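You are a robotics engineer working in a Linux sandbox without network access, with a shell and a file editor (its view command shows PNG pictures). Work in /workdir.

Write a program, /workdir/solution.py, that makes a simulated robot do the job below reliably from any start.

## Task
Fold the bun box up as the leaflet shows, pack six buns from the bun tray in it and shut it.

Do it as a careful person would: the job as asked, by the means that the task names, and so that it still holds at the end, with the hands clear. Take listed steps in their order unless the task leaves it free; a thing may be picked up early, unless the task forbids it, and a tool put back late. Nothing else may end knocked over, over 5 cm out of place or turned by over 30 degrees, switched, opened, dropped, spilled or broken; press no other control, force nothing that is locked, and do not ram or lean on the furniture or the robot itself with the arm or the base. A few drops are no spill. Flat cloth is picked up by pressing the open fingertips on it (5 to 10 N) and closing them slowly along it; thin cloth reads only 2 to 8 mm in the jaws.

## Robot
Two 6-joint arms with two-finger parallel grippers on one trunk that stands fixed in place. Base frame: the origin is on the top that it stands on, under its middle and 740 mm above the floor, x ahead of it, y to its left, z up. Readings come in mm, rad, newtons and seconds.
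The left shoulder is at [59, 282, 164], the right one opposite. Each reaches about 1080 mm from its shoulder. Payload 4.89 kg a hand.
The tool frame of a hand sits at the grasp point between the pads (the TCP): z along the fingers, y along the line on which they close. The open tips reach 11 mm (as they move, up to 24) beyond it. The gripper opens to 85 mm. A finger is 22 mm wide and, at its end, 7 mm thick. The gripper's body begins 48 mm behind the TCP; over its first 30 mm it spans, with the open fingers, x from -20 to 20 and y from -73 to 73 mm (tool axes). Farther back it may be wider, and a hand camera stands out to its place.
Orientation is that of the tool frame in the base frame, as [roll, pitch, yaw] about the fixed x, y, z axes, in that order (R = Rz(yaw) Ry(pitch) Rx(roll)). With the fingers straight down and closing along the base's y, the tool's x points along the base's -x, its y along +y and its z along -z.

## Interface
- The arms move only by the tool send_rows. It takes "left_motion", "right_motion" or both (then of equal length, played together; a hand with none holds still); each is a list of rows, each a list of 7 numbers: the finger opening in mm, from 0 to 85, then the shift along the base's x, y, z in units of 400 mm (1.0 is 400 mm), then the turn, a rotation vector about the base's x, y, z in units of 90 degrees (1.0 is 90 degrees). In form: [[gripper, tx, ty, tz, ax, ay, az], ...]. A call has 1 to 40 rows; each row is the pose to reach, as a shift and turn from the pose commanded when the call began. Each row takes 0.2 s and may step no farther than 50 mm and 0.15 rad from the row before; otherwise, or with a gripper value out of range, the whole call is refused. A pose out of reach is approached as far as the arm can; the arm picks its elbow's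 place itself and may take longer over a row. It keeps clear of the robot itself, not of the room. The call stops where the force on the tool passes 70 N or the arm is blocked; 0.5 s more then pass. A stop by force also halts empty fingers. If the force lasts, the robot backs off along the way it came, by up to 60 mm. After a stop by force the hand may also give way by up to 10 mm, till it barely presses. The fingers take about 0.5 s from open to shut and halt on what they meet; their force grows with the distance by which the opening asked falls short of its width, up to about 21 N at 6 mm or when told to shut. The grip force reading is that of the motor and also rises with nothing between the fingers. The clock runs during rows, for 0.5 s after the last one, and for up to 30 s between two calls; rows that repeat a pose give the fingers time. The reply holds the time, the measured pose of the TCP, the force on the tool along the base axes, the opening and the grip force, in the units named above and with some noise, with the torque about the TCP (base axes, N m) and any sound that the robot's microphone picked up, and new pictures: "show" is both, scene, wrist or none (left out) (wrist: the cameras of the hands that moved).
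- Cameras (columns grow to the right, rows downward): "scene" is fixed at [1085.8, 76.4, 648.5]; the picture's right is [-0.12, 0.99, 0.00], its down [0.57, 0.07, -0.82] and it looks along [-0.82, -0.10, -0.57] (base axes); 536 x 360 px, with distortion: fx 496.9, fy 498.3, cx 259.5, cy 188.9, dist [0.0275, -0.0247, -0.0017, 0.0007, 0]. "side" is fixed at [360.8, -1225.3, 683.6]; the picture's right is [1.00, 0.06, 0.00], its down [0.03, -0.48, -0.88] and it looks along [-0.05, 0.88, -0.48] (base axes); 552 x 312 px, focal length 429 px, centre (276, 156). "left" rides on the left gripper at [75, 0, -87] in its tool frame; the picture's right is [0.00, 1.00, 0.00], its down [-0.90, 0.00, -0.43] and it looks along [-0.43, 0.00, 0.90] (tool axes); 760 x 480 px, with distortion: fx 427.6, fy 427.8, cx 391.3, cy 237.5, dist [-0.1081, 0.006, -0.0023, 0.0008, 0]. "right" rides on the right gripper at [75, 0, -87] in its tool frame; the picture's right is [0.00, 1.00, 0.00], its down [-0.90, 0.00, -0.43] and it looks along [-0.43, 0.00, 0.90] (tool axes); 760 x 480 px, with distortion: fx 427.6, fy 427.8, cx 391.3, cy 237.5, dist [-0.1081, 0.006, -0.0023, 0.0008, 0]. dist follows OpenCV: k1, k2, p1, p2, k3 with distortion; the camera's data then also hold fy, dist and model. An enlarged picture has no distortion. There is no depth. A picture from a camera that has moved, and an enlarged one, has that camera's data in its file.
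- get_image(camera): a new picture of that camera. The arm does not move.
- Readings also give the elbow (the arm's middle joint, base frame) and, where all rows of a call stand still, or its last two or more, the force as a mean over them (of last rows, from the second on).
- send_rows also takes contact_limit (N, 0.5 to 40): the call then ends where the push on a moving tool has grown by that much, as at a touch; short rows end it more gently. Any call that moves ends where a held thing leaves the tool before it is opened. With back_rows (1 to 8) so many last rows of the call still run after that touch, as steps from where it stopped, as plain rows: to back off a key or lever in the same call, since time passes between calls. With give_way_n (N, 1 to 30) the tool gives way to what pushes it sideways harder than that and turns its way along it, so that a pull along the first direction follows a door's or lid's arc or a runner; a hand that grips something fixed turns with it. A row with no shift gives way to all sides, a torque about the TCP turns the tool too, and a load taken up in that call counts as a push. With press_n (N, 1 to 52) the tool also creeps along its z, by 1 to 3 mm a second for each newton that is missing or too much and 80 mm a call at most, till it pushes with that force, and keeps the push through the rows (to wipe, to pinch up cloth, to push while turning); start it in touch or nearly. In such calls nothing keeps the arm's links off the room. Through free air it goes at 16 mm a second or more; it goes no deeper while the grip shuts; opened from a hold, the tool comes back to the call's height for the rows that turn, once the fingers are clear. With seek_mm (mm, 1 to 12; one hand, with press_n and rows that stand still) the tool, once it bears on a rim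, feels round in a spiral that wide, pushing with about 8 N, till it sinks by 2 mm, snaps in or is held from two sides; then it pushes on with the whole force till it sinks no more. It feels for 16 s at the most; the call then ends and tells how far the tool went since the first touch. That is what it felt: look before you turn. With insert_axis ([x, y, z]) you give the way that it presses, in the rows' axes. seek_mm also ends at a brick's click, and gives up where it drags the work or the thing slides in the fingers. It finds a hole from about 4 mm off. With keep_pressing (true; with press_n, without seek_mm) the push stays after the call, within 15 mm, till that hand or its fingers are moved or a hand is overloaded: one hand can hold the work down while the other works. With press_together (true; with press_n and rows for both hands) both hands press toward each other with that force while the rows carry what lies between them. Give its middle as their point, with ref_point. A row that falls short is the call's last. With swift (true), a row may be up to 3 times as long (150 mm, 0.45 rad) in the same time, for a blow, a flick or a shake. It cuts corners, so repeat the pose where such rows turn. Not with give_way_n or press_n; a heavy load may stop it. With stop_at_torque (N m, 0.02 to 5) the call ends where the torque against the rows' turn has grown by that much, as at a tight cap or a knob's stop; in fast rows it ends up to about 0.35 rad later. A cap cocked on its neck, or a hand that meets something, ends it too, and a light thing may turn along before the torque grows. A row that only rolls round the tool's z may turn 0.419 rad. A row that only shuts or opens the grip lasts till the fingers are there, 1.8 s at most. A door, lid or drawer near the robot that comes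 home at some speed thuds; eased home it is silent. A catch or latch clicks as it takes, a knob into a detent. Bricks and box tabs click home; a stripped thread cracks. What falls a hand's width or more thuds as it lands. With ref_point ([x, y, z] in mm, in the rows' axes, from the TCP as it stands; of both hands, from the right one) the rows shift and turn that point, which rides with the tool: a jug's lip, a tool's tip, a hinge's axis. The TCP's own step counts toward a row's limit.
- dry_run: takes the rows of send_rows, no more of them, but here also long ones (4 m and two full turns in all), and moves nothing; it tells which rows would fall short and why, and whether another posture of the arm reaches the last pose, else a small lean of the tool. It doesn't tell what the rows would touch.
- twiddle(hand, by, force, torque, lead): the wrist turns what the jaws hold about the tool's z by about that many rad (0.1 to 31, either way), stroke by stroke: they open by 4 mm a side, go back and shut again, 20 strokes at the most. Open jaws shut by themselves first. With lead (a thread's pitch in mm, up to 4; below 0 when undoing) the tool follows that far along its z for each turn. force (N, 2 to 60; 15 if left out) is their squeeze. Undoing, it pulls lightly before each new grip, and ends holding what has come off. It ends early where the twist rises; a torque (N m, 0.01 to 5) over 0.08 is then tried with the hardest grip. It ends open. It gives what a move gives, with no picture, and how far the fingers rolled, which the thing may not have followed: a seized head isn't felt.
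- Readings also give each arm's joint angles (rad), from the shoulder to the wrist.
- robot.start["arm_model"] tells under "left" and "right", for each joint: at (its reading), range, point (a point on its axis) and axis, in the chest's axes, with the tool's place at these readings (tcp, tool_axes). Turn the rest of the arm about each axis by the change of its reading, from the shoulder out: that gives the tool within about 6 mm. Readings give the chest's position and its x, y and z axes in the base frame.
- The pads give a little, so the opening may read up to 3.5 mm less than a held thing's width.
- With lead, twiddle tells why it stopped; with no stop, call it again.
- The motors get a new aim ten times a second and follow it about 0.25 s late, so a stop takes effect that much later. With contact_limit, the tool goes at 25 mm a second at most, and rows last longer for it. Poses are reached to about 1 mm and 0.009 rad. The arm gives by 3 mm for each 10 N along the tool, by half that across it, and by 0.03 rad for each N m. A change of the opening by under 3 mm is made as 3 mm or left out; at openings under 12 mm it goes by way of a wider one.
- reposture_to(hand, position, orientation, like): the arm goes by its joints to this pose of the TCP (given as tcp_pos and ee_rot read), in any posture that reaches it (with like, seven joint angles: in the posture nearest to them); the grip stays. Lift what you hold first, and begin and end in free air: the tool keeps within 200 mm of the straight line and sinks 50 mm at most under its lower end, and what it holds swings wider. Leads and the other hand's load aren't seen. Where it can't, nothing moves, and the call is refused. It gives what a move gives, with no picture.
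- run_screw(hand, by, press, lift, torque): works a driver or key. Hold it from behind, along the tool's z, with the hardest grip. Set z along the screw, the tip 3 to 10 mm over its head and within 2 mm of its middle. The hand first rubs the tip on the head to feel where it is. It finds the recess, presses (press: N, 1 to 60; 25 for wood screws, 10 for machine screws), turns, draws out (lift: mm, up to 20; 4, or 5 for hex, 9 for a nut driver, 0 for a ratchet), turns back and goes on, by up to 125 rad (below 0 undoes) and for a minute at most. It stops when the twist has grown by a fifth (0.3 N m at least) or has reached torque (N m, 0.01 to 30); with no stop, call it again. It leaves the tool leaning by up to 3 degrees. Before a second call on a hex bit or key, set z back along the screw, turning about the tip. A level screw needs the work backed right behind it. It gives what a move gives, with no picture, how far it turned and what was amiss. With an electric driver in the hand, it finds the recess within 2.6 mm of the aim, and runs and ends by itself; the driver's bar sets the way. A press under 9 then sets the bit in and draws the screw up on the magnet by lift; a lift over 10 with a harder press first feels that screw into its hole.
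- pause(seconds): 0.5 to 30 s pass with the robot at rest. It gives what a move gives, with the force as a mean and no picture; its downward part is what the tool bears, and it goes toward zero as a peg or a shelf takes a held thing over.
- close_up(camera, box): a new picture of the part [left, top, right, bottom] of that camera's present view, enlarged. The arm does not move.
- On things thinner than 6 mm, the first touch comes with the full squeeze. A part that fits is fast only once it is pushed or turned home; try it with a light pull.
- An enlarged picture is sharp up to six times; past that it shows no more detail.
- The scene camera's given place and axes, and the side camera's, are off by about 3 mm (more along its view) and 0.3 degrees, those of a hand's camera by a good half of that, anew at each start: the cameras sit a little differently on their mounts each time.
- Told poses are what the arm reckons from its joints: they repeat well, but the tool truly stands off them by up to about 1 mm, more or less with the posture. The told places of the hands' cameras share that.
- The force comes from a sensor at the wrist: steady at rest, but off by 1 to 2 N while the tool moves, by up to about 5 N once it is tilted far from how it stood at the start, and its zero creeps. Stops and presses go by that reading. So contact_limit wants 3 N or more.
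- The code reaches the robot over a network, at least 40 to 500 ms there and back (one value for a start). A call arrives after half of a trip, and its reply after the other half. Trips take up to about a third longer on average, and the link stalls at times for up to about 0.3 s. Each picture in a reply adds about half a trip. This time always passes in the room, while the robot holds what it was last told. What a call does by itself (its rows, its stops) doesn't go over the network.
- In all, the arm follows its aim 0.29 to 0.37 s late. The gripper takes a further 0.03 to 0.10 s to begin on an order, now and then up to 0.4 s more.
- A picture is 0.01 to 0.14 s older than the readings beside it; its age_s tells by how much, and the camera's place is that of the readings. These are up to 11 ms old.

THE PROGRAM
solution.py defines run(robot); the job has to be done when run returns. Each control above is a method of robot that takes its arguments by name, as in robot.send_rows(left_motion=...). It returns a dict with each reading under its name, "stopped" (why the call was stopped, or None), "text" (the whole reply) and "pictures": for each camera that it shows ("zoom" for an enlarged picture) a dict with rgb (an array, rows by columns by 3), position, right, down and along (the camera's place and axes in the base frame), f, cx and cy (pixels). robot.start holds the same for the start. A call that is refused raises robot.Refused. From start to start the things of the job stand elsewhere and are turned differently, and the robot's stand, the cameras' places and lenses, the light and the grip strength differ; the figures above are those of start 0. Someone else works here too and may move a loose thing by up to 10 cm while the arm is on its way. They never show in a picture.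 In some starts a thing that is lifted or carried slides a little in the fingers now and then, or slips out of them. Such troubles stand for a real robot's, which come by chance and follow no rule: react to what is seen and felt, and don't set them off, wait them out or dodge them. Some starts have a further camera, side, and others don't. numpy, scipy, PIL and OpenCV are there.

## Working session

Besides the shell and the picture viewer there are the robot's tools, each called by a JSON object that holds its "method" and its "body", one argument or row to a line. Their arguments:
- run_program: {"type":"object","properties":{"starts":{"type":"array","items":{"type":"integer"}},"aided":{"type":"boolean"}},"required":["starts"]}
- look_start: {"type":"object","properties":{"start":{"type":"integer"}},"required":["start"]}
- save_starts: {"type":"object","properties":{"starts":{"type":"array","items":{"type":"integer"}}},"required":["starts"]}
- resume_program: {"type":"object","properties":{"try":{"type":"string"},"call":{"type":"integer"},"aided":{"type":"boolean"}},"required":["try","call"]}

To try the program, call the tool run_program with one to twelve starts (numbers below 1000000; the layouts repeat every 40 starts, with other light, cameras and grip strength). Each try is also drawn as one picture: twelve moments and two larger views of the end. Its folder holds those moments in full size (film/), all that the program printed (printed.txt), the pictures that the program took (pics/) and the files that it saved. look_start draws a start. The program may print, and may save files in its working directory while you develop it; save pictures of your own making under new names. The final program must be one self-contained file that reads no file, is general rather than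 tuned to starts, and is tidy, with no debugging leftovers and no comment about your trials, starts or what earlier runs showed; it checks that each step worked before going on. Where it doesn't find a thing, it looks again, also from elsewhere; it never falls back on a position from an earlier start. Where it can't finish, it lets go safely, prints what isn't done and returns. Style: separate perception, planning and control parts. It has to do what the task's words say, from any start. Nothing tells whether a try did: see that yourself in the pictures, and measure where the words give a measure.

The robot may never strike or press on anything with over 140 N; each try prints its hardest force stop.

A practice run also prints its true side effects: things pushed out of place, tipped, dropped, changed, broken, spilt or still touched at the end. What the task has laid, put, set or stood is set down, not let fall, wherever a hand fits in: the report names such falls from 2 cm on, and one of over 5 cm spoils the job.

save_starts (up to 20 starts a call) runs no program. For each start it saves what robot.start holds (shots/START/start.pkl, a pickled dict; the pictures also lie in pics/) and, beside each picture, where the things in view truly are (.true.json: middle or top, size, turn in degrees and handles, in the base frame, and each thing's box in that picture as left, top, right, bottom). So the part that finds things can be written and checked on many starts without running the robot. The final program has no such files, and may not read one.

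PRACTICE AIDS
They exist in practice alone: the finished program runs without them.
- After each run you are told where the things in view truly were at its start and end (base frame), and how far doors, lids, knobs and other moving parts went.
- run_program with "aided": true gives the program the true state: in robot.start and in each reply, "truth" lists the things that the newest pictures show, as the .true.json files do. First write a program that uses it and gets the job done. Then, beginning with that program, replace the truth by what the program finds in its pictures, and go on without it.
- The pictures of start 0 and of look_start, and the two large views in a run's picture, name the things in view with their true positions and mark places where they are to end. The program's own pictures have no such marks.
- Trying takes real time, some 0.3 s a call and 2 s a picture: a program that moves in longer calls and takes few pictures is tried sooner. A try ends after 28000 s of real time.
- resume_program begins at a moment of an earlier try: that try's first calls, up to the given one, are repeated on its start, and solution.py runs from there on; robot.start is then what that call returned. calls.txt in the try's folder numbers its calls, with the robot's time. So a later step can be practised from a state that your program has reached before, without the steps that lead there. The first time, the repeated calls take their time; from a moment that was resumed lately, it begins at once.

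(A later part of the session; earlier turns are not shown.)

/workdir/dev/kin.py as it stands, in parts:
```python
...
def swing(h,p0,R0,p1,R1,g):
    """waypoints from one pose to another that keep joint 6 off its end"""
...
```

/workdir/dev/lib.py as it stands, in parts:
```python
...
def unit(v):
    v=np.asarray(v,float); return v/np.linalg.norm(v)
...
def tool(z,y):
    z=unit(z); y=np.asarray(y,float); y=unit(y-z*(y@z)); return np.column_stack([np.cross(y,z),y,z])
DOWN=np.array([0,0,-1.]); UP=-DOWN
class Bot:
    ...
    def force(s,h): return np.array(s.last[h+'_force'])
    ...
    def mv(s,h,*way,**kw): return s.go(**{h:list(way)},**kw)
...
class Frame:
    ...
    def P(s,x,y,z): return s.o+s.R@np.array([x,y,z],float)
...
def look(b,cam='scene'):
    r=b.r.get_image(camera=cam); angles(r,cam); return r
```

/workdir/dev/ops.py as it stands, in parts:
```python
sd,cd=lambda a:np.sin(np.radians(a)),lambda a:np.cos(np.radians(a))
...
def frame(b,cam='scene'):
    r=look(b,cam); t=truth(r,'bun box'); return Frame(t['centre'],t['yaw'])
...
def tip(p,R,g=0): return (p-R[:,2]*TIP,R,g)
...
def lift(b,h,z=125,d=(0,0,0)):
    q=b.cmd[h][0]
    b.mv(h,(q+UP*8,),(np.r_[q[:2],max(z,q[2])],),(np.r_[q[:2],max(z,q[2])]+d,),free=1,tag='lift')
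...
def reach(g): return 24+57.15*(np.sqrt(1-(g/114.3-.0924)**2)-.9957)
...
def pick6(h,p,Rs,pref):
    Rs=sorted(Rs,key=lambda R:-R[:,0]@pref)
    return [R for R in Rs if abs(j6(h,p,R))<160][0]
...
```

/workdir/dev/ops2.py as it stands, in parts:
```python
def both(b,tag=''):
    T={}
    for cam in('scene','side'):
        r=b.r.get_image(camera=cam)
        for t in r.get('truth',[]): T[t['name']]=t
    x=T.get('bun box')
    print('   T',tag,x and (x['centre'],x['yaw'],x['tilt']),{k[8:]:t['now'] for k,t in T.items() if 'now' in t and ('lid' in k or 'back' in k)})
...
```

View /workdir/start0/pics/000_scene.png

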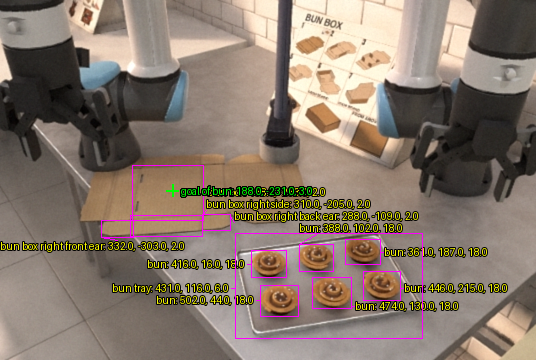

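View /workdir/runs/036_start6/film.png

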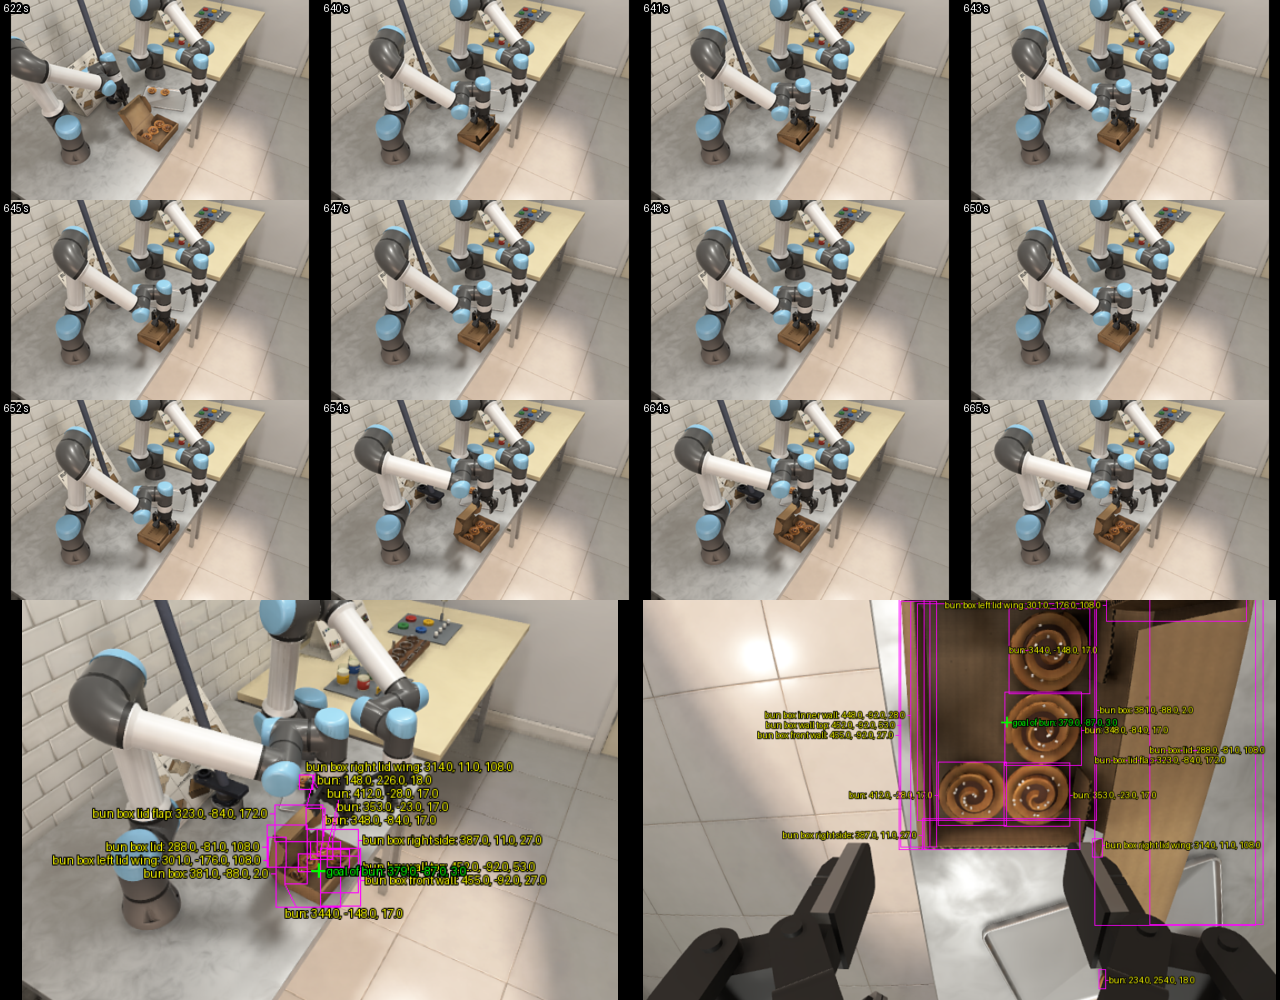

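```bash
cd /workdir; cat shots/6/pics/000_scene.true.json | head -c 3500; echo; cat runs/036_start6/printed.txt | head; ls pics | head
```

```text
{"time_s": 0.0, "things": [{"name": "bun box", "centre": [335.0, -95.0, 2.0], "size": [198.0, 148.0, 3.0], "yaw": 91.0, "tilt": 0, "foot_top_z": [0.0, 3.0], "box": [216, 213, 287, 271]}, {"name": "bun", "centre": [320.0, 281.0, 18.0], "size": [52.0, 52.0, 28.0], "yaw": -164.0, "tilt": 0, "foot_top_z": [4.0, 33.0], "box": [292, 164, 310, 175]}, {"name": "bun box inside", "top": [334.0, -95.0, 3.0], "size": [171.0, 111.0], "yaw": 91.0}, {"name": "bun", "centre": [261.0, 168.0, 18.0], "size": [52.0, 52.0, 28.0], "yaw": 129.0, "tilt": 0, "foot_top_z": [4.0, 33.0], "box": [264, 175, 281, 189]}, {"name": "bun", "centre": [148.0, 226.0, 18.0], "size": [52.0, 52.0, 28.0], "yaw": -72.0, "tilt": 0, "foot_top_z": [4.0, 33.0], "box": [245, 157, 262, 170]}, {"name": "bun", "centre": [234.0, 254.0, 18.0], "size": [52.0, 52.0, 28.0], "yaw": 62.0, "tilt": 0, "foot_top_z": [4.0, 33.0], "box": [269, 160, 286, 173]}, {"name": "bun", "centre": [347.0, 195.0, 18.0], "size": [52.0, 52.0, 28.0], "yaw": -97.0, "tilt": 0, "foot_top_z": [4.0, 33.0], "box": [289, 179, 307, 192]}, {"name": "bun", "centre": [176.0, 140.0, 18.0], "size": [52.0, 52.0, 28.0], "yaw": -5.0, "tilt": 0, "foot_top_z": [4.0, 33.0], "box": [239, 172, 257, 186]}, {"name": "bun box right front ear", "centre": [433.0, 32.0, 2.0], "handles": [[455.0, 28.0, 2.0]], "moves": "turns", "axis": [0.02, -1.0, 0.0], "pivot": [403.0, 32.0, 2.0], "now": -0.0, "shut_open": [90.0, 0.0], "box": [287, 219, 308, 234]}, {"name": "bun box wall top", "centre": [464.0, -92.0, 2.0], "moves": "turns", "axis": [0.02, -1.0, 0.0], "pivot": [461.0, -92.0, 2.0], "now": -0.0, "shut_open": [90.0, 0.0], "box": [274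, 234, 303, 277]}, {"name": "bun box inner wall", "centre": [492.0, -92.0, 2.0], "handles": [[510.0, -91.0, 2.0]], "moves": "turns", "axis": [0.02, -1.0, 0.0], "pivot": [467.0, -92.0, 2.0], "now": -0.0, "shut_open": [90.0, 0.0], "box": [275, 235, 317, 283]}, {"name": "bun box front wall", "centre": [435.0, -93.0, 2.0], "moves": "turns", "axis": [0.02, -1.0, 0.0], "pivot": [410.0, -94.0, 2.0], "now": -0.0, "shut_open": [90.0, 0.0], "box": [258, 228, 302, 277]}, {"name": "bun box right side", "centre": [333.0, 29.0, 2.0], "moves": "turns", "axis": [1.0, 0.02, 0.0], "pivot": [333.0, 4.0, 2.0], "now": 0.0, "shut_open": [90.0, 0.0], "box": [249, 204, 294, 228]}, {"name": "bun box left front ear", "centre": [438.0, -217.0, 2.0], "handles": [[461.0, -207.0, 2.0]], "moves": "turns", "axis": [0.02, -1.0, 0.0], "pivot": [409.0, -219.0, 2.0], "now": -0.0, "shut_open": [90.0, 0.0], "box": [249, 271, 274, 287]}, {"name": "bun box right back ear", "centre": [233.0, 27.0, 2.0], "handles": [[212.0, 22.0, 2.0]], "moves": "turns", "axis": [-0.02, 1.0, 0.0], "pivot": [262.0, 28.0, 2.0], "now": 0.0, "shut_open": [90.0, 0.0], "box": [234, 201, 255, 213]}, {"name": "bun box back wall", "centre": [236.0, -97.0, 2.0], "moves": "turns", "axis": [-0.02, 1.0, 0.0], "pivot": [261.0, -97.0, 2.0], "now": -0.0, "shut_open": [90.0, 0.0], "box": [202, 208, 248, 252]}]}
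```

```bash
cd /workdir
cat > dev/e22.py <<'E'
def run(robot):
    b=Bot(robot); h='right'; k='left'
    F=frame(b)
    R=pick6(h,F.P(0,0,0),[tool(DOWN,F.y),tool(DOWN,-F.y)],-F.x)
    def A(be,th,r,g,back=0):
        y=74+50.5*cd(be)+r*cd(th)+1.5*sd(th)+back; z=1.5+50.5*sd(be)+r*sd(th)-1.5*cd(th)
        return (F.P(0,y-g/2,z+reach(g)),R,g)
    def B(y,z,g): return (F.P(0,y+g/2,z+reach(g)),R,g)
    b.mv(k,(F.P(260,100,200),))
    p=A(42,51,122,85,28)[0]
    b.mv(h,(b.cmd[h][0]+UP*10,),*swing(h,*b.cmd[h],np.r_[p[:2],270],R,85),(p,),tag='behind');both(b)
    K=[(42,51,122,85),(74,93,125,85),(90,112,125,85),(90,140,115,85),(90,150,92,85)]
    for k0,k1 in zip(K,K[1:]):
        n=max(2,int(k1[1]-k0[1])//3+1)
        b.mv(h,*[A(*q[:3],k1[3]) for q in np.linspace(k0,k1,n+1)[1:]],(None,),step=10,tag=str(k1))
    both(b); F0=F; F=frame(b)
    z=unit(DOWN-F.y*np.tan(.5)); Rk=pick6(k,F.P(0,80,0),[tool(z,F.y),tool(z,-F.y)],F.x)
    t=tip(F.P(0,75.5+7+25,44),Rk)
    b.mv(k,*swing(k,*b.cmd[k],t[0]+F.x*200+UP*60,Rk,0),(t[0]+F.x*120+UP*20,),t,tag='back')
    b.mv(k,(t[0]-F.y*18,),step=6)
    b.mv(k,(t[0]-F.y*26,),step=2,contact_limit=3,tag='stop');both(b)
    for y,z,g in((-85,94,85),(-75,88,85),(-68,84,80),(-62,82,75),(-57,80,70),(-57,76,70),(-58,72,70),(-60,69,70)):
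        b.mv(h,B(y,z,g),(None,),step=2,tag=f'B {y} {z} {g}');both(b)
        if b.force(h)[2]>25: return
    for y,z,g in((-68,66,78),(-75,62,85),(-90,59,85),(-110,56,85),(-115,53,85)):
        b.mv(h,B(y,z,g),(None,),step=2,tag=f'B {y} {z} {g}');both(b)
        if b.force(h)[2]>15: break
    b.r.pause(seconds=12);both(b)
    b.mv(h,(b.cmd[h][0]+UP*12,),step=3);both(b)
    b.mv(k,(b.cmd[k][0]+F.y*15,),step=3);both(b)
    lift(b,h,z=230);both(b); b.r.pause(seconds=30);both(b);look(b,h)
E
./mk dev/lib.py dev/kin.py dev/ops.py dev/ops2.py dev/e22.py
```

```text
(no output)
```

{"method": "resume_program", "body": {
  "try": "037_start6",
  "call": 207,
  "aided": true
}}

```text
start 6: the program ran to its end; ended at 605 s after 29 calls; force stops 0; side effects: bun box back is still touched; bun box lid is still touched; bun box flap is still touched; picture: runs/038_start6/film.png
truly, at the start (base frame, mm): bun box middle [335.0, -95.0, 2.0], turned 91.0 degrees; bun middle [320.0, 281.0, 18.0], turned -164.0 degrees; bun box inside top [334.0, -95.0, 3.0], turned 91.0 degrees; bun middle [261.0, 168.0, 18.0], turned 129.0 degrees; bun middle [148.0, 226.0, 18.0], turned -72.0 degrees; bun middle [234.0, 254.0, 18.0], turned 62.0 degrees; bun middle [347.0, 195.0, 18.0], turned -97.0 degrees; bun middle [176.0, 140.0, 18.0], turned -5.0 degrees; bun box right front ear middle [433.0, 32.0, 2.0], turned to -0.0 degrees (shut 90.0, open 0.0); bun box wall top middle [464.0, -92.0, 2.0], turned to -0.0 degrees (shut 90.0, open 0.0); bun box inner wall middle [492.0, -92.0, 2.0], turned to -0.0 degrees (shut 90.0, open 0.0); bun box front wall middle [435.0, -93.0, 2.0], turned to -0.0 degrees (shut 90.0, open 0.0); bun box right side middle [333.0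, 29.0, 2.0], turned to 0.0 degrees (shut 90.0, open 0.0); bun box left front ear middle [438.0, -217.0, 2.0], turned to -0.0 degrees (shut 90.0, open 0.0); bun box right back ear middle [233.0, 27.0, 2.0], turned to 0.0 degrees (shut 90.0, open 0.0); bun box back wall middle [236.0, -97.0, 2.0], turned to -0.0 degrees (shut 90.0, open 0.0)
truly, at the end (base frame, mm): bun box middle [381.0, -89.0, 1.0], turned 86.0 degrees; bun middle [340.0, -146.0, 17.0], turned -4.0 degrees; bun box inside top [380.0, -89.0, 3.0], turned 86.0 degrees; bun middle [343.0, -86.0, 17.0], turned 129.0 degrees; bun middle [347.0, -26.0, 17.0], turned -95.0 degrees; bun middle [400.0, -90.0, 17.0], turned -163.0 degrees; bun middle [234.0, 254.0, 18.0], turned 62.0 degrees; bun box lid flap middle [432.0, -92.0, 120.0], turned to 65.2 degrees (shut 90.0, open 0.0); bun box back wall middle [304.0, -83.0, 27.0], turned to 82.8 degrees (shut 90.0, open 0.0); bun box lid middle [358.0, -87.0, 91.0], turned to 62.6 degrees (shut 90.0, open 0.0); bun box wall top middle [452.0, -94.0, 53.0], turned to 84.6 degrees (shut 90.0, open 0.0); bun box right back ear middle [315.0, -14.0, 27.0], turned to 89.2 degrees (shut 90.0, open 0.0); bun box inner wall middle [448.0, -94.0, 28.0], turned to 94.6 degrees (shut 90.0, open 0.0); bun box front wall middle [455.0, -94.0, 27.0], turned to 89.5 degrees (shut 90.0, open 0.0); bun box right lid wing middle [378.0, 5.0, 77.0], turned to 92.4 degrees (shut 90.0, open 0.0); bun box left lid wing middle [365.0, -181.0, 77.0], turned to 92.8 degrees (shut 90.0, open 0.0)
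truly, parts that move: bun box right front ear turns from 90 (shut) to 0 (open) degrees: -0 at the start, -0 to -0 on the way, -0 at the end; bun box wall top turns from 90 (shut) to 0 (open) degrees: -0 at the start, -0 to 85 on the way, 84.6 at the end; bun box inner wall turns from 90 (shut) to 0 (open) degrees: -0 at the start, -0 to 95.6 on the way, 94.6 at the end; bun box front wall turns from 90 (shut) to 0 (open) degrees: -0 at the start, -0 to 90 on the way, 89.5 at the end; bun box right side turns from 90 (shut) to 0 (open) degrees: 0 at the start, 0 to 90.2 on the way, 90.2 at the end; bun box left front ear turns from 90 (shut) to 0 (open) degrees: -0 at the start, -0 to -0 on the way, -0 at the end; bun box right back ear turns from 90 (shut) to 0 (open) degrees: 0 at the start, 0 to 90 on the way, 89.2 at the end; bun box back wall turns from 90 (shut) to 0 (open) degrees: -0 at the start, -0.1 to 90.5 on the way, 82.8 at the end
```

```bash
cd /workdir; cat $(./last)/log.txt | cut -c1-260
```

```text
   T scene ([372.0, -88.0, 2.0], 86.0, 0) {'right side': 90.2, 'wall top': 84.6, 'front wall': 89.5, 'inner wall': 94.6, 'right back ear': 86.8, 'right lid wing': 92.4, 'left side': 90.1, 'left lid wing': 92.9}
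[572|139]  l p[289.1 178.4 199.4] err [-1.3  0.1 -0.6] 0.3deg F[0.0, 0.1, 0.8] O[0.2, 1.5, -0.5] gap 0.0/27.2  
[576|141] behind r p[196.8 -75.7 139.1] err [-0.7  0.1 -0.5] 0.2deg F[0.2, 0.5, -0.2] O[0.4, 0.1, 0.7] gap 85.1/0.0  
   T  ([372.0, -88.0, 2.0], 86.0, 0) {'lid flap': 53.7, 'lid': 9.2, 'left lid wing': 92.9, 'right lid wing': 92.4, 'back wall': 42.4, 'left back ear': 86.6, 'right back ear': 86.8}
[581|147] (74, 93, 125, 85) r p[331.5 -85.4 185.4] err [-0.2 -0.2 -0. ] 0.1deg F[-0.5, 0.2, -0.1] O[0.2, 0.2, 0.8] gap 85.1/0.1  
[583|150] (90, 112, 125, 85) r p[386.1 -89.1 178.9] err [ 0.2 -0.1 -0. ] 0.0deg F[-0.7, 0.5, -0.3] O[0.3, 0.0, 0.7] gap 85.1/0.8  
[586|153] (90, 140, 115, 85) r p[427.2 -92.  138.1] err [-0.3 -0.1  0.6] 0.1deg F[-0.4, 0.4, 1.1] O[0.4, -0.1, 0.8] gap 85.1/0.0  
[588|156] (90, 150, 92, 85) r p[419.3 -91.4 110.6] err [-0.  -0.1  0.8] 0.3deg F[1.1, 0.0, 3.1] O[0.1, 0.3, 0.7] gap 85.7/0.1  
   T  ([381.0, -89.0, 2.0], 86.0, 0) {'lid flap': 52.5, 'lid': 56.7, 'right lid wing': 92.4, 'left lid wing': 92.9}
   T scene ([381.0, -89.0, 2.0], 86.0, 0) {'lid flap': 52.5, 'lid': 56.7, 'wall top': 84.6, 'inner wall': 94.6, 'front wall': 89.5, 'right lid wing': 92.4, 'left lid wing': 92.9, 'right side': 90.2, 'left side': 90.1}
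[594|165] back l p[261.8 -80.9  64.8] err [-0.5 -0.2 -0.3] 0.5deg F[1.6, 0.6, 0.0] O[0.9, 0.7, 2.6] gap 0.0/27.6  
[595|166]  l p[279.8 -82.1  65.6] err [-0.4 -0.1  0.5] 0.3deg F[1.6, 0.1, -0.2] O[0.7, 0.3, 2.7] gap 0.0/27.8  
[597|168] stop l p[287.7 -82.5  65.4] err [-0.5  0.   0.3] 0.3deg F[1.7, 0.2, -0.3] O[0.8, 0.3, 2.5] gap 0.0/26.7  
   T  ([381.0, -89.0, 2.0], 86.0, 0) {'lid flap': 52.4, 'back wall': 89.4, 'lid': 56.8, 'left back ear': 89.6, 'right back ear': 89.6, 'right lid wing': 92.4}
[599|171] B -85 94 85 r p[422.9 -91.6 106.7] err [-0.5  0.4  2.2] 1.3deg F[-2.7, 1.1, 6.1] O[1.7, 0.1, 0.0] gap 86.5/1.0  
   T  ([381.0, -89.0, 2.0], 86.0, 0) {'lid flap': 50.5, 'back wall': 90.5, 'lid': 57.9, 'left back ear': 90.0, 'right back ear': 90.0, 'right lid wing': 92.4}
[601|175] B -75 88 85 r p[417.  -91.4 105.3] err [ 3.6 -0.1  6.8] 1.7deg F[9.2, -0.7, 15.9] O[-7.1, 1.4, 0.0] gap 86.5/0.6  
   T  ([381.0, -89.0, 1.0], 86.0, 0) {'lid flap': 50.4, 'back wall': 83.6, 'lid': 65.4, 'left back ear': 89.2, 'right back ear': 89.2, 'right lid wing': 92.4}
[603|179] B -68 84 80 r p[412.2 -91.1 105.8] err [ 3.3 -0.1  9.3] 2.6deg F[9.2, -0.7, 22.0] O[-7.8, 1.2, -0.2] gap 87.2/28.9  
   T  ([381.0, -89.0, 1.0], 86.0, 0) {'lid flap': 58.9, 'back wall': 83.1, 'lid': 63.8, 'left back ear': 89.2, 'right back ear': 89.2, 'right lid wing': 92.4}
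[605|182] B -62 82 75 r p[408.5 -90.7 106.2] err [3.1 0.  9.9] 3.2deg F[8.4, -1.8, 25.2] O[-8.4, 1.6, 0.0] gap 87.6/29.6  
   T  ([381.0, -89.0, 1.0], 86.0, 0) {'lid flap': 65.2, 'back wall': 82.8, 'lid': 62.6, 'left back ear': 89.2, 'right back ear': 89.2, 'right lid wing': 92.4}
```

View /workdir/runs/038_start6/film.png

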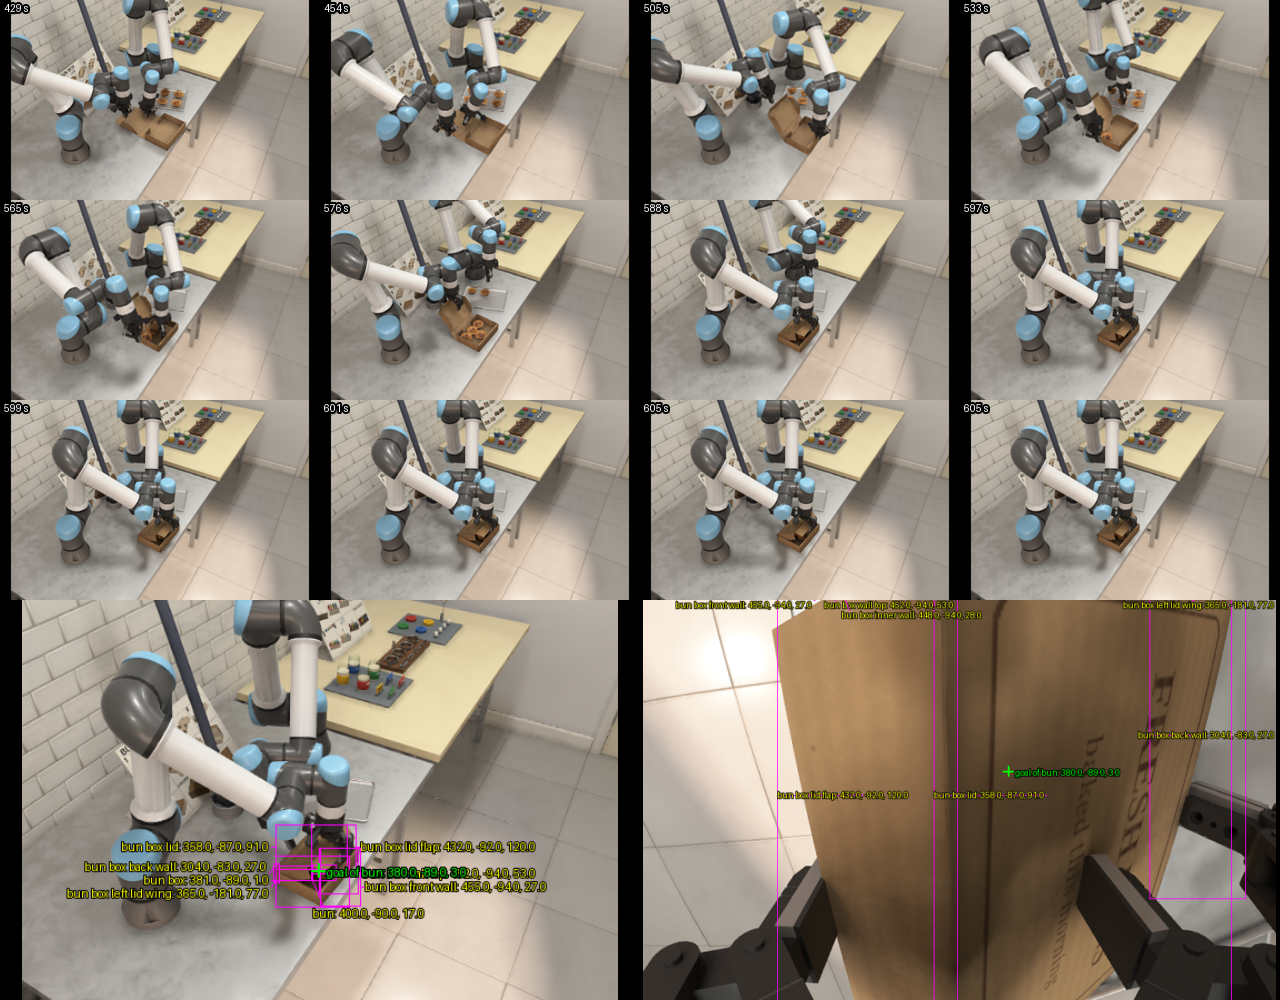

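```bash
cd /workdir; tail -32 runs/038_start6/calls.txt | head -24
cat > dev/e23.py <<'E'
def run(robot):
    b=Bot(robot); h='right'; k='left'
    F=frame(b)
    R=pick6(h,F.P(0,0,0),[tool(DOWN,F.y),tool(DOWN,-F.y)],-F.x)
    def A(be,th,r,g,back=0):
        y=74+50.5*cd(be)+r*cd(th)+1.5*sd(th)+back; z=1.5+50.5*sd(be)+r*sd(th)-1.5*cd(th)
        return (F.P(0,y-g/2,z+reach(g)),R,g)
    def B(y,z,g): return (F.P(0,y+g/2,z+reach(g)),R,g)
    b.mv(h,A(90,148,112,85),A(90,160,105,85),(None,),step=4,tag='down');both(b)
    for y,z,g in((-88,82,85),(-78,79,85),(-68,77,85),(-57,74,85),(-58,71,85),(-61,68,85),(-64,65,85),(-68,63,85)):
        b.mv(h,B(y,z,g),(None,),step=2,tag=f'B {y} {z} {g}');both(b)
        if b.force(h)[2]>25: return
    for y,z,g in((-80,62,85),(-100,60,85),(-115,56,85),(-115,52,85)):
        b.mv(h,B(y,z,g),(None,),step=3,tag=f'B {y} {z} {g}');both(b)
        if b.force(h)[2]>15: break
    b.r.pause(seconds=12);both(b)
    b.mv(h,(b.cmd[h][0]+UP*12,),step=3);both(b)
    b.mv(k,(b.cmd[k][0]+F.y*15,),step=3);both(b)
    lift(b,h,z=230);both(b); b.r.pause(seconds=30);both(b);look(b,h)
E
./mk dev/lib.py dev/kin.py dev/ops.py dev/ops2.py dev/e23.py
```

```text
205 569.9 s send_rows
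206 570.2 s get_image
207 570.3 s get_image
208 570.5 s get_image
209 572.4 s send_rows
210 576.3 s send_rows
211 576.4 s get_image
212 576.4 s get_image
213 581.0 s send_rows
214 583.3 s send_rows
215 586.2 s send_rows
216 587.9 s send_rows
217 588.0 s get_image
218 588.0 s get_image
219 588.1 s get_image
220 593.9 s send_rows
221 595.2 s send_rows
222 596.7 s send_rows
223 596.7 s get_image
224 596.8 s get_image
225 598.6 s send_rows
226 598.6 s get_image
227 598.7 s get_image
228 600.8 s send_rows
```

{"method": "resume_program", "body": {
  "try": "038_start6",
  "call": 224,
  "aided": true
}}

```text
start 6: the program ran to its end; ended at 606 s after 10 calls; force stops 0; side effects: bun box lid is still touched; bun box flap is still touched; bun box does not stay where it was left; bun does not stay where it was left; picture: runs/039_start6/film.png
truly, at the start (base frame, mm): bun box middle [335.0, -95.0, 2.0], turned 91.0 degrees; bun middle [320.0, 281.0, 18.0], turned -164.0 degrees; bun box inside top [334.0, -95.0, 3.0], turned 91.0 degrees; bun middle [261.0, 168.0, 18.0], turned 129.0 degrees; bun middle [148.0, 226.0, 18.0], turned -72.0 degrees; bun middle [234.0, 254.0, 18.0], turned 62.0 degrees; bun middle [347.0, 195.0, 18.0], turned -97.0 degrees; bun middle [176.0, 140.0, 18.0], turned -5.0 degrees; bun box right front ear middle [433.0, 32.0, 2.0], turned to -0.0 degrees (shut 90.0, open 0.0); bun box wall top middle [464.0, -92.0, 2.0], turned to -0.0 degrees (shut 90.0, open 0.0); bun box inner wall middle [492.0, -92.0, 2.0], turned to -0.0 degrees (shut 90.0, open 0.0); bun box front wall middle [435.0, -93.0, 2.0], turned to -0.0 degrees (shut 90.0, open 0.0); bun box right side middle [333.0, 29.0, 2.0], turned to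 0.0 degrees (shut 90.0, open 0.0); bun box left front ear middle [438.0, -217.0, 2.0], turned to -0.0 degrees (shut 90.0, open 0.0); bun box right back ear middle [233.0, 27.0, 2.0], turned to 0.0 degrees (shut 90.0, open 0.0); bun box back wall middle [236.0, -97.0, 2.0], turned to -0.0 degrees (shut 90.0, open 0.0)
truly, at the end (base frame, mm): bun box middle [401.0, -90.0, 36.0], turned 86.0 degrees; bun middle [234.0, 254.0, 18.0], turned 62.0 degrees; bun box wall top middle [439.0, -93.0, 114.0], turned to 84.6 degrees (shut 90.0, open 0.0); bun box lid flap middle [443.0, -93.0, 118.0], turned to 50.7 degrees (shut 90.0, open 0.0); bun box front wall middle [454.0, -94.0, 93.0], turned to 90.5 degrees (shut 90.0, open 0.0); bun box back wall middle [323.0, -85.0, 23.0], turned to 86.8 degrees (shut 90.0, open 0.0); bun box lid middle [366.0, -88.0, 84.0], turned to 86.3 degrees (shut 90.0, open 0.0); bun box left back ear middle [322.0, -155.0, 25.0], turned to 89.4 degrees (shut 90.0, open 0.0); bun box left lid wing middle [373.0, -183.0, 70.0], turned to 90.5 degrees (shut 90.0, open 0.0); bun box right side middle [396.0, 9.0, 59.0], turned to 90.2 degrees (shut 90.0, open 0.0); bun box left side middle [382.0, -188.0, 59.0], turned to 90.1 degrees (shut 90.0, open 0.0); bun tray middle [248.0, 211.0, 6.0], turned -72.0 degrees
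truly, parts that move: bun box right front ear turns from 90 (shut) to 0 (open) degrees: -0 at the start, -0 to -0 on the way, -0 at the end; bun box wall top turns from 90 (shut) to 0 (open) degrees: -0 at the start, -0 to 84.6 on the way, 84.6 at the end; bun box inner wall turns from 90 (shut) to 0 (open) degrees: -0 at the start, -0 to 94.6 on the way, 94.6 at the end; bun box front wall turns from 90 (shut) to 0 (open) degrees: -0 at the start, -0 to 90.5 on the way, 90.5 at the end; bun box right side turns from 90 (shut) to 0 (open) degrees: 0 at the start, 0 to 90.2 on the way, 90.2 at the end; bun box left front ear turns from 90 (shut) to 0 (open) degrees: -0 at the start, -0 to -0 on the way, -0 at the end; bun box right back ear turns from 90 (shut) to 0 (open) degrees: 0 at the start, 0 to 89.6 on the way, 89.6 at the end; bun box back wall turns from 90 (shut) to 0 (open) degrees: -0 at the start, -0 to 90.4 on the way, 86.8 at the end
```

```bash
cd /workdir; cat $(./last)/log.txt | cut -c1-260
```

```text
   T scene ([381.0, -89.0, 2.0], 86.0, 0) {'lid flap': 52.4, 'back wall': 89.4, 'lid': 56.8, 'wall top': 84.6, 'inner wall': 94.6, 'front wall': 89.5, 'left lid wing': 92.9, 'right side': 90.2, 'left side': 90.1}
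[600|38] down r p[447.7 -93.4 105.9] err [0.2 0.2 6.1] 2.8deg F[-1.2, -0.6, 17.8] O[1.7, 0.2, 0.0] gap 86.8/1.4  
   T  ([411.0, -91.0, 1.0], 86.0, 0) {'lid flap': 48.3, 'lid': 60.1, 'back wall': 87.1, 'left lid wing': 92.9}
[604|42] B -88 82 85 r p[425.7 -91.9  98.6] err [-0.7  0.3  6.1] 3.1deg F[-2.8, -0.9, 19.5] O[1.4, 0.1, 0.0] gap 87.2/1.2  
   T  ([403.0, -90.0, 34.0], 86.0, 26) {'lid flap': 48.1, 'back wall': 86.9, 'lid': 86.4, 'left lid wing': 90.5}
[606|46] B -78 79 85 r p[420.7 -91.1 101.1] err [ 4.3  0.4 11.6] 1.9deg F[8.5, -2.4, 29.4] O[1.5, 0.2, 0.0] gap 86.8/1.6  
   T  ([401.0, -90.0, 36.0], 86.0, 28) {'lid flap': 50.7, 'back wall': 86.8, 'lid': 86.3, 'left lid wing': 90.5}
```

View /workdir/runs/039_start6/film.png

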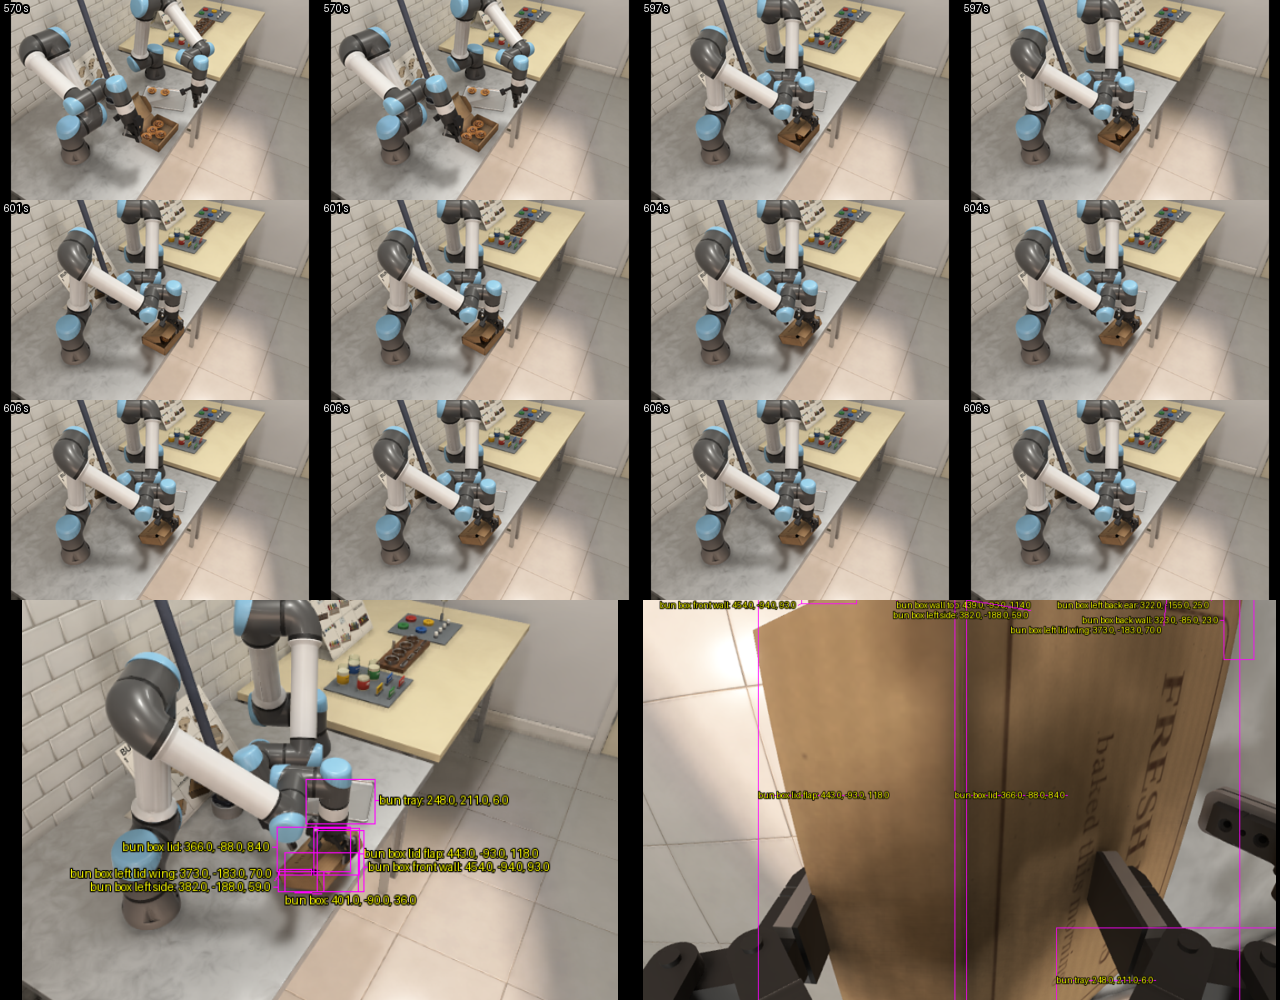

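```bash
cd /workdir; cat > dev/e23.py <<'E'
def run(robot):
    b=Bot(robot); h='right'; k='left'
    F=frame(b)
    R=pick6(h,F.P(0,0,0),[tool(DOWN,F.y),tool(DOWN,-F.y)],-F.x)
    def A(be,th,r,g,back=0):
        y=74+50.5*cd(be)+r*cd(th)+1.5*sd(th)+back; z=1.5+50.5*sd(be)+r*sd(th)-1.5*cd(th)
        return (F.P(0,y-g/2,z+reach(g)),R,g)
    def B(y,z,g): return (F.P(0,y+g/2,z+reach(g)),R,g)
    b.mv(h,*[A(90,t,120,85) for t in(142,146,150,154,158,160)],(None,),step=8,tag='down');both(b)
    F=frame(b)
    z=unit(DOWN-F.y*np.tan(.5)); Rk=pick6(k,F.P(0,80,0),[tool(z,F.y),tool(z,-F.y)],F.x)
    t=tip(F.P(0,75.5+7+25,44),Rk)
    b.mv(k,*swing(k,*b.cmd[k],t[0]+F.x*200+UP*60,Rk,0),(t[0]+F.x*120+UP*20,),t,tag='back')
    b.mv(k,(t[0]-F.y*18,),step=6)
    b.mv(k,(t[0]-F.y*27,),step=2,contact_limit=3,tag='stop');both(b)
    for y,z,g in((-105,88,85),(-88,82,85),(-78,79,85),(-68,77,85),(-57,74,85),(-58,71,85),(-61,68,85),(-64,65,85),(-68,63,85)):
        b.mv(h,B(y,z,g),(None,),step=2,tag=f'B {y} {z} {g}');both(b)
        if b.force(h)[2]>15: return
    for y,z,g in((-80,62,85),(-100,60,85),(-115,56,85),(-115,52,85)):
        b.mv(h,B(y,z,g),(None,),step=3,tag=f'B {y} {z} {g}');both(b)
        if b.force(h)[2]>15: break
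    b.r.pause(seconds=12);both(b)
    b.mv(h,(b.cmd[h][0]+UP*12,),step=3);both(b)
    b.mv(k,(b.cmd[k][0]+F.y*15,),step=3);both(b)
    lift(b,h,z=230);both(b); b.r.pause(seconds=30);both(b);look(b,h)
E
./mk dev/lib.py dev/kin.py dev/ops.py dev/ops2.py dev/e23.py
```

```text
(no output)
```

{"method": "resume_program", "body": {
  "try": "038_start6",
  "call": 215,
  "aided": true
}}

```text
start 6: the program ran to its end; ended at 674 s after 65 calls; force stops 0; side effects: none; picture: runs/040_start6/film.png
truly, at the start (base frame, mm): bun box middle [335.0, -95.0, 2.0], turned 91.0 degrees; bun middle [320.0, 281.0, 18.0], turned -164.0 degrees; bun box inside top [334.0, -95.0, 3.0], turned 91.0 degrees; bun middle [261.0, 168.0, 18.0], turned 129.0 degrees; bun middle [148.0, 226.0, 18.0], turned -72.0 degrees; bun middle [234.0, 254.0, 18.0], turned 62.0 degrees; bun middle [347.0, 195.0, 18.0], turned -97.0 degrees; bun middle [176.0, 140.0, 18.0], turned -5.0 degrees; bun box right front ear middle [433.0, 32.0, 2.0], turned to -0.0 degrees (shut 90.0, open 0.0); bun box wall top middle [464.0, -92.0, 2.0], turned to -0.0 degrees (shut 90.0, open 0.0); bun box inner wall middle [492.0, -92.0, 2.0], turned to -0.0 degrees (shut 90.0, open 0.0); bun box front wall middle [435.0, -93.0, 2.0], turned to -0.0 degrees (shut 90.0, open 0.0); bun box right side middle [333.0, 29.0, 2.0], turned to 0.0 degrees (shut 90.0, open 0.0); bun box left front ear middle [438.0, -217.0, 2.0], turned to -0.0 degrees (shut 90.0, open 0.0); bun box right back ear middle [233.0, 27.0, 2.0], turned to 0.0 degrees (shut 90.0, open 0.0); bun box back wall middle [236.0, -97.0, 2.0], turned to -0.0 degrees (shut 90.0, open 0.0)
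truly, at the end (base frame, mm): bun box middle [433.0, -92.0, 2.0], turned 86.0 degrees; bun box inside top [432.0, -92.0, 3.0], turned 86.0 degrees; bun middle [148.0, 226.0, 18.0], turned -72.0 degrees; bun middle [234.0, 254.0, 18.0], turned 62.0 degrees; bun box back wall middle [358.0, -87.0, 27.0], turned to 87.7 degrees (shut 90.0, open 0.0); bun box left back ear middle [358.0, -158.0, 27.0], turned to 89.5 degrees (shut 90.0, open 0.0); bun box lid middle [426.0, -92.0, 50.0], turned to 94.6 degrees (shut 90.0, open 0.0); bun box left lid wing middle [422.0, -185.0, 30.0], turned to 92.4 degrees (shut 90.0, open 0.0); bun box right lid wing middle [435.0, 2.0, 30.0], turned to 92.0 degrees (shut 90.0, open 0.0); bun box left side middle [427.0, -191.0, 27.0], turned to 90.0 degrees (shut 90.0, open 0.0); bun box right side middle [440.0, 7.0, 27.0], turned to 90.1 degrees (shut 90.0, open 0.0); bun box wall top middle [504.0, -97.0, 53.0], turned to 84.6 degrees (shut 90.0, open 0.0); bun box inner wall middle [500.0, -97.0, 28.0], turned to 94.6 degrees (shut 90.0, open 0.0); bun box lid flap middle [496.0, -96.0, 26.0], turned to 85.1 degrees (shut 90.0, open 0.0); bun box front wall middle [508.0, -97.0, 27.0], turned to 89.5 degrees (shut 90.0, open 0.0); bun tray middle [248.0, 211.0, 6.0], turned -72.0 degrees
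truly, parts that move: bun box right front ear turns from 90 (shut) to 0 (open) degrees: -0 at the start, -0 to -0 on the way, -0 at the end; bun box wall top turns from 90 (shut) to 0 (open) degrees: -0 at the start, -0 to 84.6 on the way, 84.6 at the end; bun box inner wall turns from 90 (shut) to 0 (open) degrees: -0 at the start, -0 to 94.6 on the way, 94.6 at the end; bun box front wall turns from 90 (shut) to 0 (open) degrees: -0 at the start, -0 to 89.5 on the way, 89.5 at the end; bun box right side turns from 90 (shut) to 0 (open) degrees: 0 at the start, 0 to 90.2 on the way, 90.1 at the end; bun box left front ear turns from 90 (shut) to 0 (open) degrees: -0 at the start, -0 to -0 on the way, -0 at the end; bun box right back ear turns from 90 (shut) to 0 (open) degrees: 0 at the start, 0 to 88.8 on the way, 88.8 at the end; bun box back wall turns from 90 (shut) to 0 (open) degrees: -0 at the start, -0 to 90.4 on the way, 87.7 at the end
```

```bash
cd /workdir; cat $(./last)/log.txt | cut -c1-260
```

```text
   T scene ([381.0, -89.0, 2.0], 86.0, 0) {'lid flap': 53.3, 'lid': 45.5, 'wall top': 84.6, 'inner wall': 94.6, 'front wall': 89.5, 'left lid wing': 92.9, 'right lid wing': 92.4, 'left side': 90.1}
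[589|21] down r p[462.  -94.1 104.9] err [ 0.4  0.5 -0. ] 0.1deg F[-1.1, 0.5, 0.6] O[0.1, 0.2, 0.8] gap 85.1/0.1  
   T  ([397.0, -90.0, 2.0], 86.0, 0) {'lid flap': 53.3, 'lid': 66.5, 'left lid wing': 92.9, 'right lid wing': 92.4}
   T scene ([397.0, -90.0, 2.0], 86.0, 0) {'lid flap': 53.3, 'wall top': 84.6, 'inner wall': 94.6, 'front wall': 89.5, 'lid': 66.5, 'left lid wing': 92.9, 'left side': 90.1, 'right side': 90.2}
[595|29] back l p[278.1 -82.3  64.9] err [-0.2 -0.6 -0.2] 0.5deg F[1.9, 0.1, -0.4] O[-0.8, 0.7, 0.6] gap 0.0/27.0  
[597|31]  l p[295.9 -83.5  64.7] err [-0.3 -0.5 -0.4] 0.2deg F[1.8, 0.0, -0.3] O[-0.8, 0.2, 0.4] gap 0.0/27.0  
[598|33] stop l p[304.9 -83.7  65.4] err [-0.3 -0.1  0.3] 0.2deg F[1.7, 0.4, -0.2] O[-0.5, 0.2, 0.5] gap 0.0/27.6  
   T  ([397.0, -90.0, 2.0], 86.0, 0) {'lid flap': 53.3, 'lid': 66.5, 'left lid wing': 92.9}
[600|36] B -105 88 85 r p[459.8 -93.6  98.1] err [ 0.5  0.8 -0.4] 0.1deg F[0.0, 0.5, 1.0] O[1.9, 0.3, -0.1] gap 85.1/0.1  
   T  ([397.0, -90.0, 2.0], 86.0, 0) {'lid flap': 53.3, 'lid': 70.0, 'left lid wing': 92.9}
[603|40] B -88 82 85 r p[442.7 -92.8  92.2] err [ 0.3  0.4 -0.3] 0.1deg F[0.4, -0.3, 0.7] O[1.6, 0.3, 0.0] gap 85.1/0.1  
   T  ([396.0, -90.0, 2.0], 86.0, 0) {'lid flap': 53.2, 'lid': 69.8, 'left lid wing': 92.9}
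[606|44] B -78 79 85 r p[433.  -91.8  89.2] err [ 0.6  0.7 -0.3] 0.1deg F[1.2, -0.5, 0.9] O[0.1, 0.6, -0.1] gap 85.1/0.2  
   T  ([396.0, -90.0, 2.0], 86.0, 0) {'lid flap': 63.5, 'lid': 70.2, 'left lid wing': 92.9}
[608|48] B -68 77 85 r p[423.5 -91.2  88. ] err [1.1 0.6 0.5] 0.1deg F[3.0, -0.1, 1.2] O[-1.1, 0.3, -0.3] gap 85.1/0.2  
   T  ([396.0, -90.0, 2.0], 86.0, 0) {'lid flap': 81.7, 'lid': 69.2, 'left lid wing': 92.9}
[610|52] B -57 74 85 r p[411.9 -90.4  83.8] err [ 0.4  0.6 -0.7] 0.2deg F[3.5, 0.7, 1.0] O[-2.1, 0.4, -0.3] gap 85.1/0.1  
   T  ([396.0, -90.0, 2.0], 86.0, 0) {'lid': 69.6, 'lid flap': 104.6, 'left lid wing': 92.9}
[612|55] B -58 71 85 r p[412.6 -90.7  82.1] err [0.1 0.4 0.6] 0.3deg F[3.2, -0.5, 4.2] O[-1.4, 0.6, -0.2] gap 85.7/0.5  
   T  ([396.0, -90.0, 2.0], 86.0, 0) {'lid': 70.1, 'lid flap': 104.7, 'left lid wing': 92.9}
[613|58] B -61 68 85 r p[415.2 -90.8  79.5] err [-0.3  0.5  1. ] 0.7deg F[0.2, 0.6, 5.2] O[1.7, 0.3, -0.2] gap 85.7/0.9  
   T  ([396.0, -90.0, 2.0], 86.0, 0) {'lid': 71.3, 'lid flap': 103.7, 'left lid wing': 92.9}
[615|61] B -64 65 85 r p[417.9 -90.8  76.1] err [-0.5  0.7  0.6] 1.0deg F[-2.7, -0.1, 5.4] O[1.7, 0.3, -0.3] gap 85.7/0.1  
   T  ([398.0, -90.0, 2.0], 86.0, 0) {'lid': 75.1, 'lid flap': 102.8, 'left lid wing': 92.9}
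[617|64] B -68 63 85 r p[421.5 -90.9  74.4] err [-0.9  0.9  0.9] 1.1deg F[-3.5, 0.2, 6.1] O[1.8, 0.4, 0.1] gap 85.7/0.6  
   T  ([401.0, -90.0, 2.0], 86.0, 0) {'lid': 77.1, 'lid flap': 102.2, 'left lid wing': 92.9}
[619|67] B -80 62 85 r p[433.3 -91.9  73.3] err [-1.1  0.7  0.8] 1.1deg F[-3.1, 0.1, 6.3] O[1.8, 0.2, 0.0] gap 85.7/0.7  
   T  ([412.0, -91.0, 2.0], 86.0, 0) {'lid': 78.2, 'lid flap': 100.2, 'left lid wing': 92.9}
[621|72] B -100 60 85 r p[454.4 -93.9  69.9] err [ 0.   0.1 -0.6] 0.1deg F[-0.7, -0.2, 0.0] O[1.6, 0.3, -0.2] gap 85.1/0.1  
   T  ([428.0, -92.0, 2.0], 86.0, 0) {'lid': 87.7, 'lid flap': 90.8, 'left lid wing': 92.9, 'back wall': 87.3}
[623|75] B -115 56 85 r p[470.  -94.6  65.9] err [ 0.7  0.5 -0.6] 0.1deg F[0.2, 0.3, 0.2] O[1.9, 0.0, -0.1] gap 85.1/0.3  
   T  ([434.0, -92.0, 2.0], 86.0, 0) {'lid flap': 88.0, 'lid': 91.6, 'back wall': 87.5, 'left lid wing': 92.8}
[625|78] B -115 52 85 r p[470.1 -94.6  62.4] err [ 0.8  0.5 -0.1] 0.1deg F[0.8, 0.1, 1.7] O[1.9, 0.3, 0.0] gap 85.1/0.3  
   T  ([434.0, -92.0, 2.0], 86.0, 0) {'lid flap': 85.2, 'lid': 94.5, 'back wall': 87.7, 'left lid wing': 92.4}
   T  ([433.0, -92.0, 2.0], 86.0, 0) {'lid': 94.6, 'left lid wing': 92.4, 'back wall': 87.7}
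[639|94]  r p[469.6 -94.8  73.5] err [ 0.3  0.3 -1. ] 0.1deg F[-0.2, 0.3, -0.9] O[1.7, 0.3, -0.1] gap 85.1/0.0  
   T  ([433.0, -92.0, 2.0], 86.0, 0) {'lid': 94.6, 'back wall': 87.7, 'left lid wing': 92.4}
[641|96]  l p[290.6 -83.2  65.4] err [ 0.3 -0.7  0.3] 0.2deg F[2.2, 0.0, -0.1] O[-0.4, 0.2, -0.9] gap 0.0/27.6  
   T  ([433.0, -92.0, 2.0], 86.0, 0) {'lid': 94.6, 'back wall': 87.7}
[643|99] lift r p[469.6 -94.7 229.3] err [ 0.3  0.4 -0.7] 0.1deg F[0.3, 0.3, -0.6] O[2.5, 0.1, -0.3] gap 85.1/0.0  
   T  ([433.0, -92.0, 2.0], 86.0, 0) {'back wall': 87.7, 'lid': 94.6, 'lid flap': 85.1}
   T  ([433.0, -92.0, 2.0], 86.0, 0) {'back wall': 87.7, 'lid': 94.6, 'lid flap': 85.1}
   T right ([433.0, -92.0, 2.0], 86.0, 0) {'back wall': 87.7, 'left back ear': 89.5, 'lid': 94.6, 'left lid wing': 92.4, 'right lid wing': 92.0, 'left side': 90.0, 'right side': 90.1, 'wall top': 84.6, 'inner wall': 94.6, 'lid flap': 85.1, 'front wall': 89.5}
```

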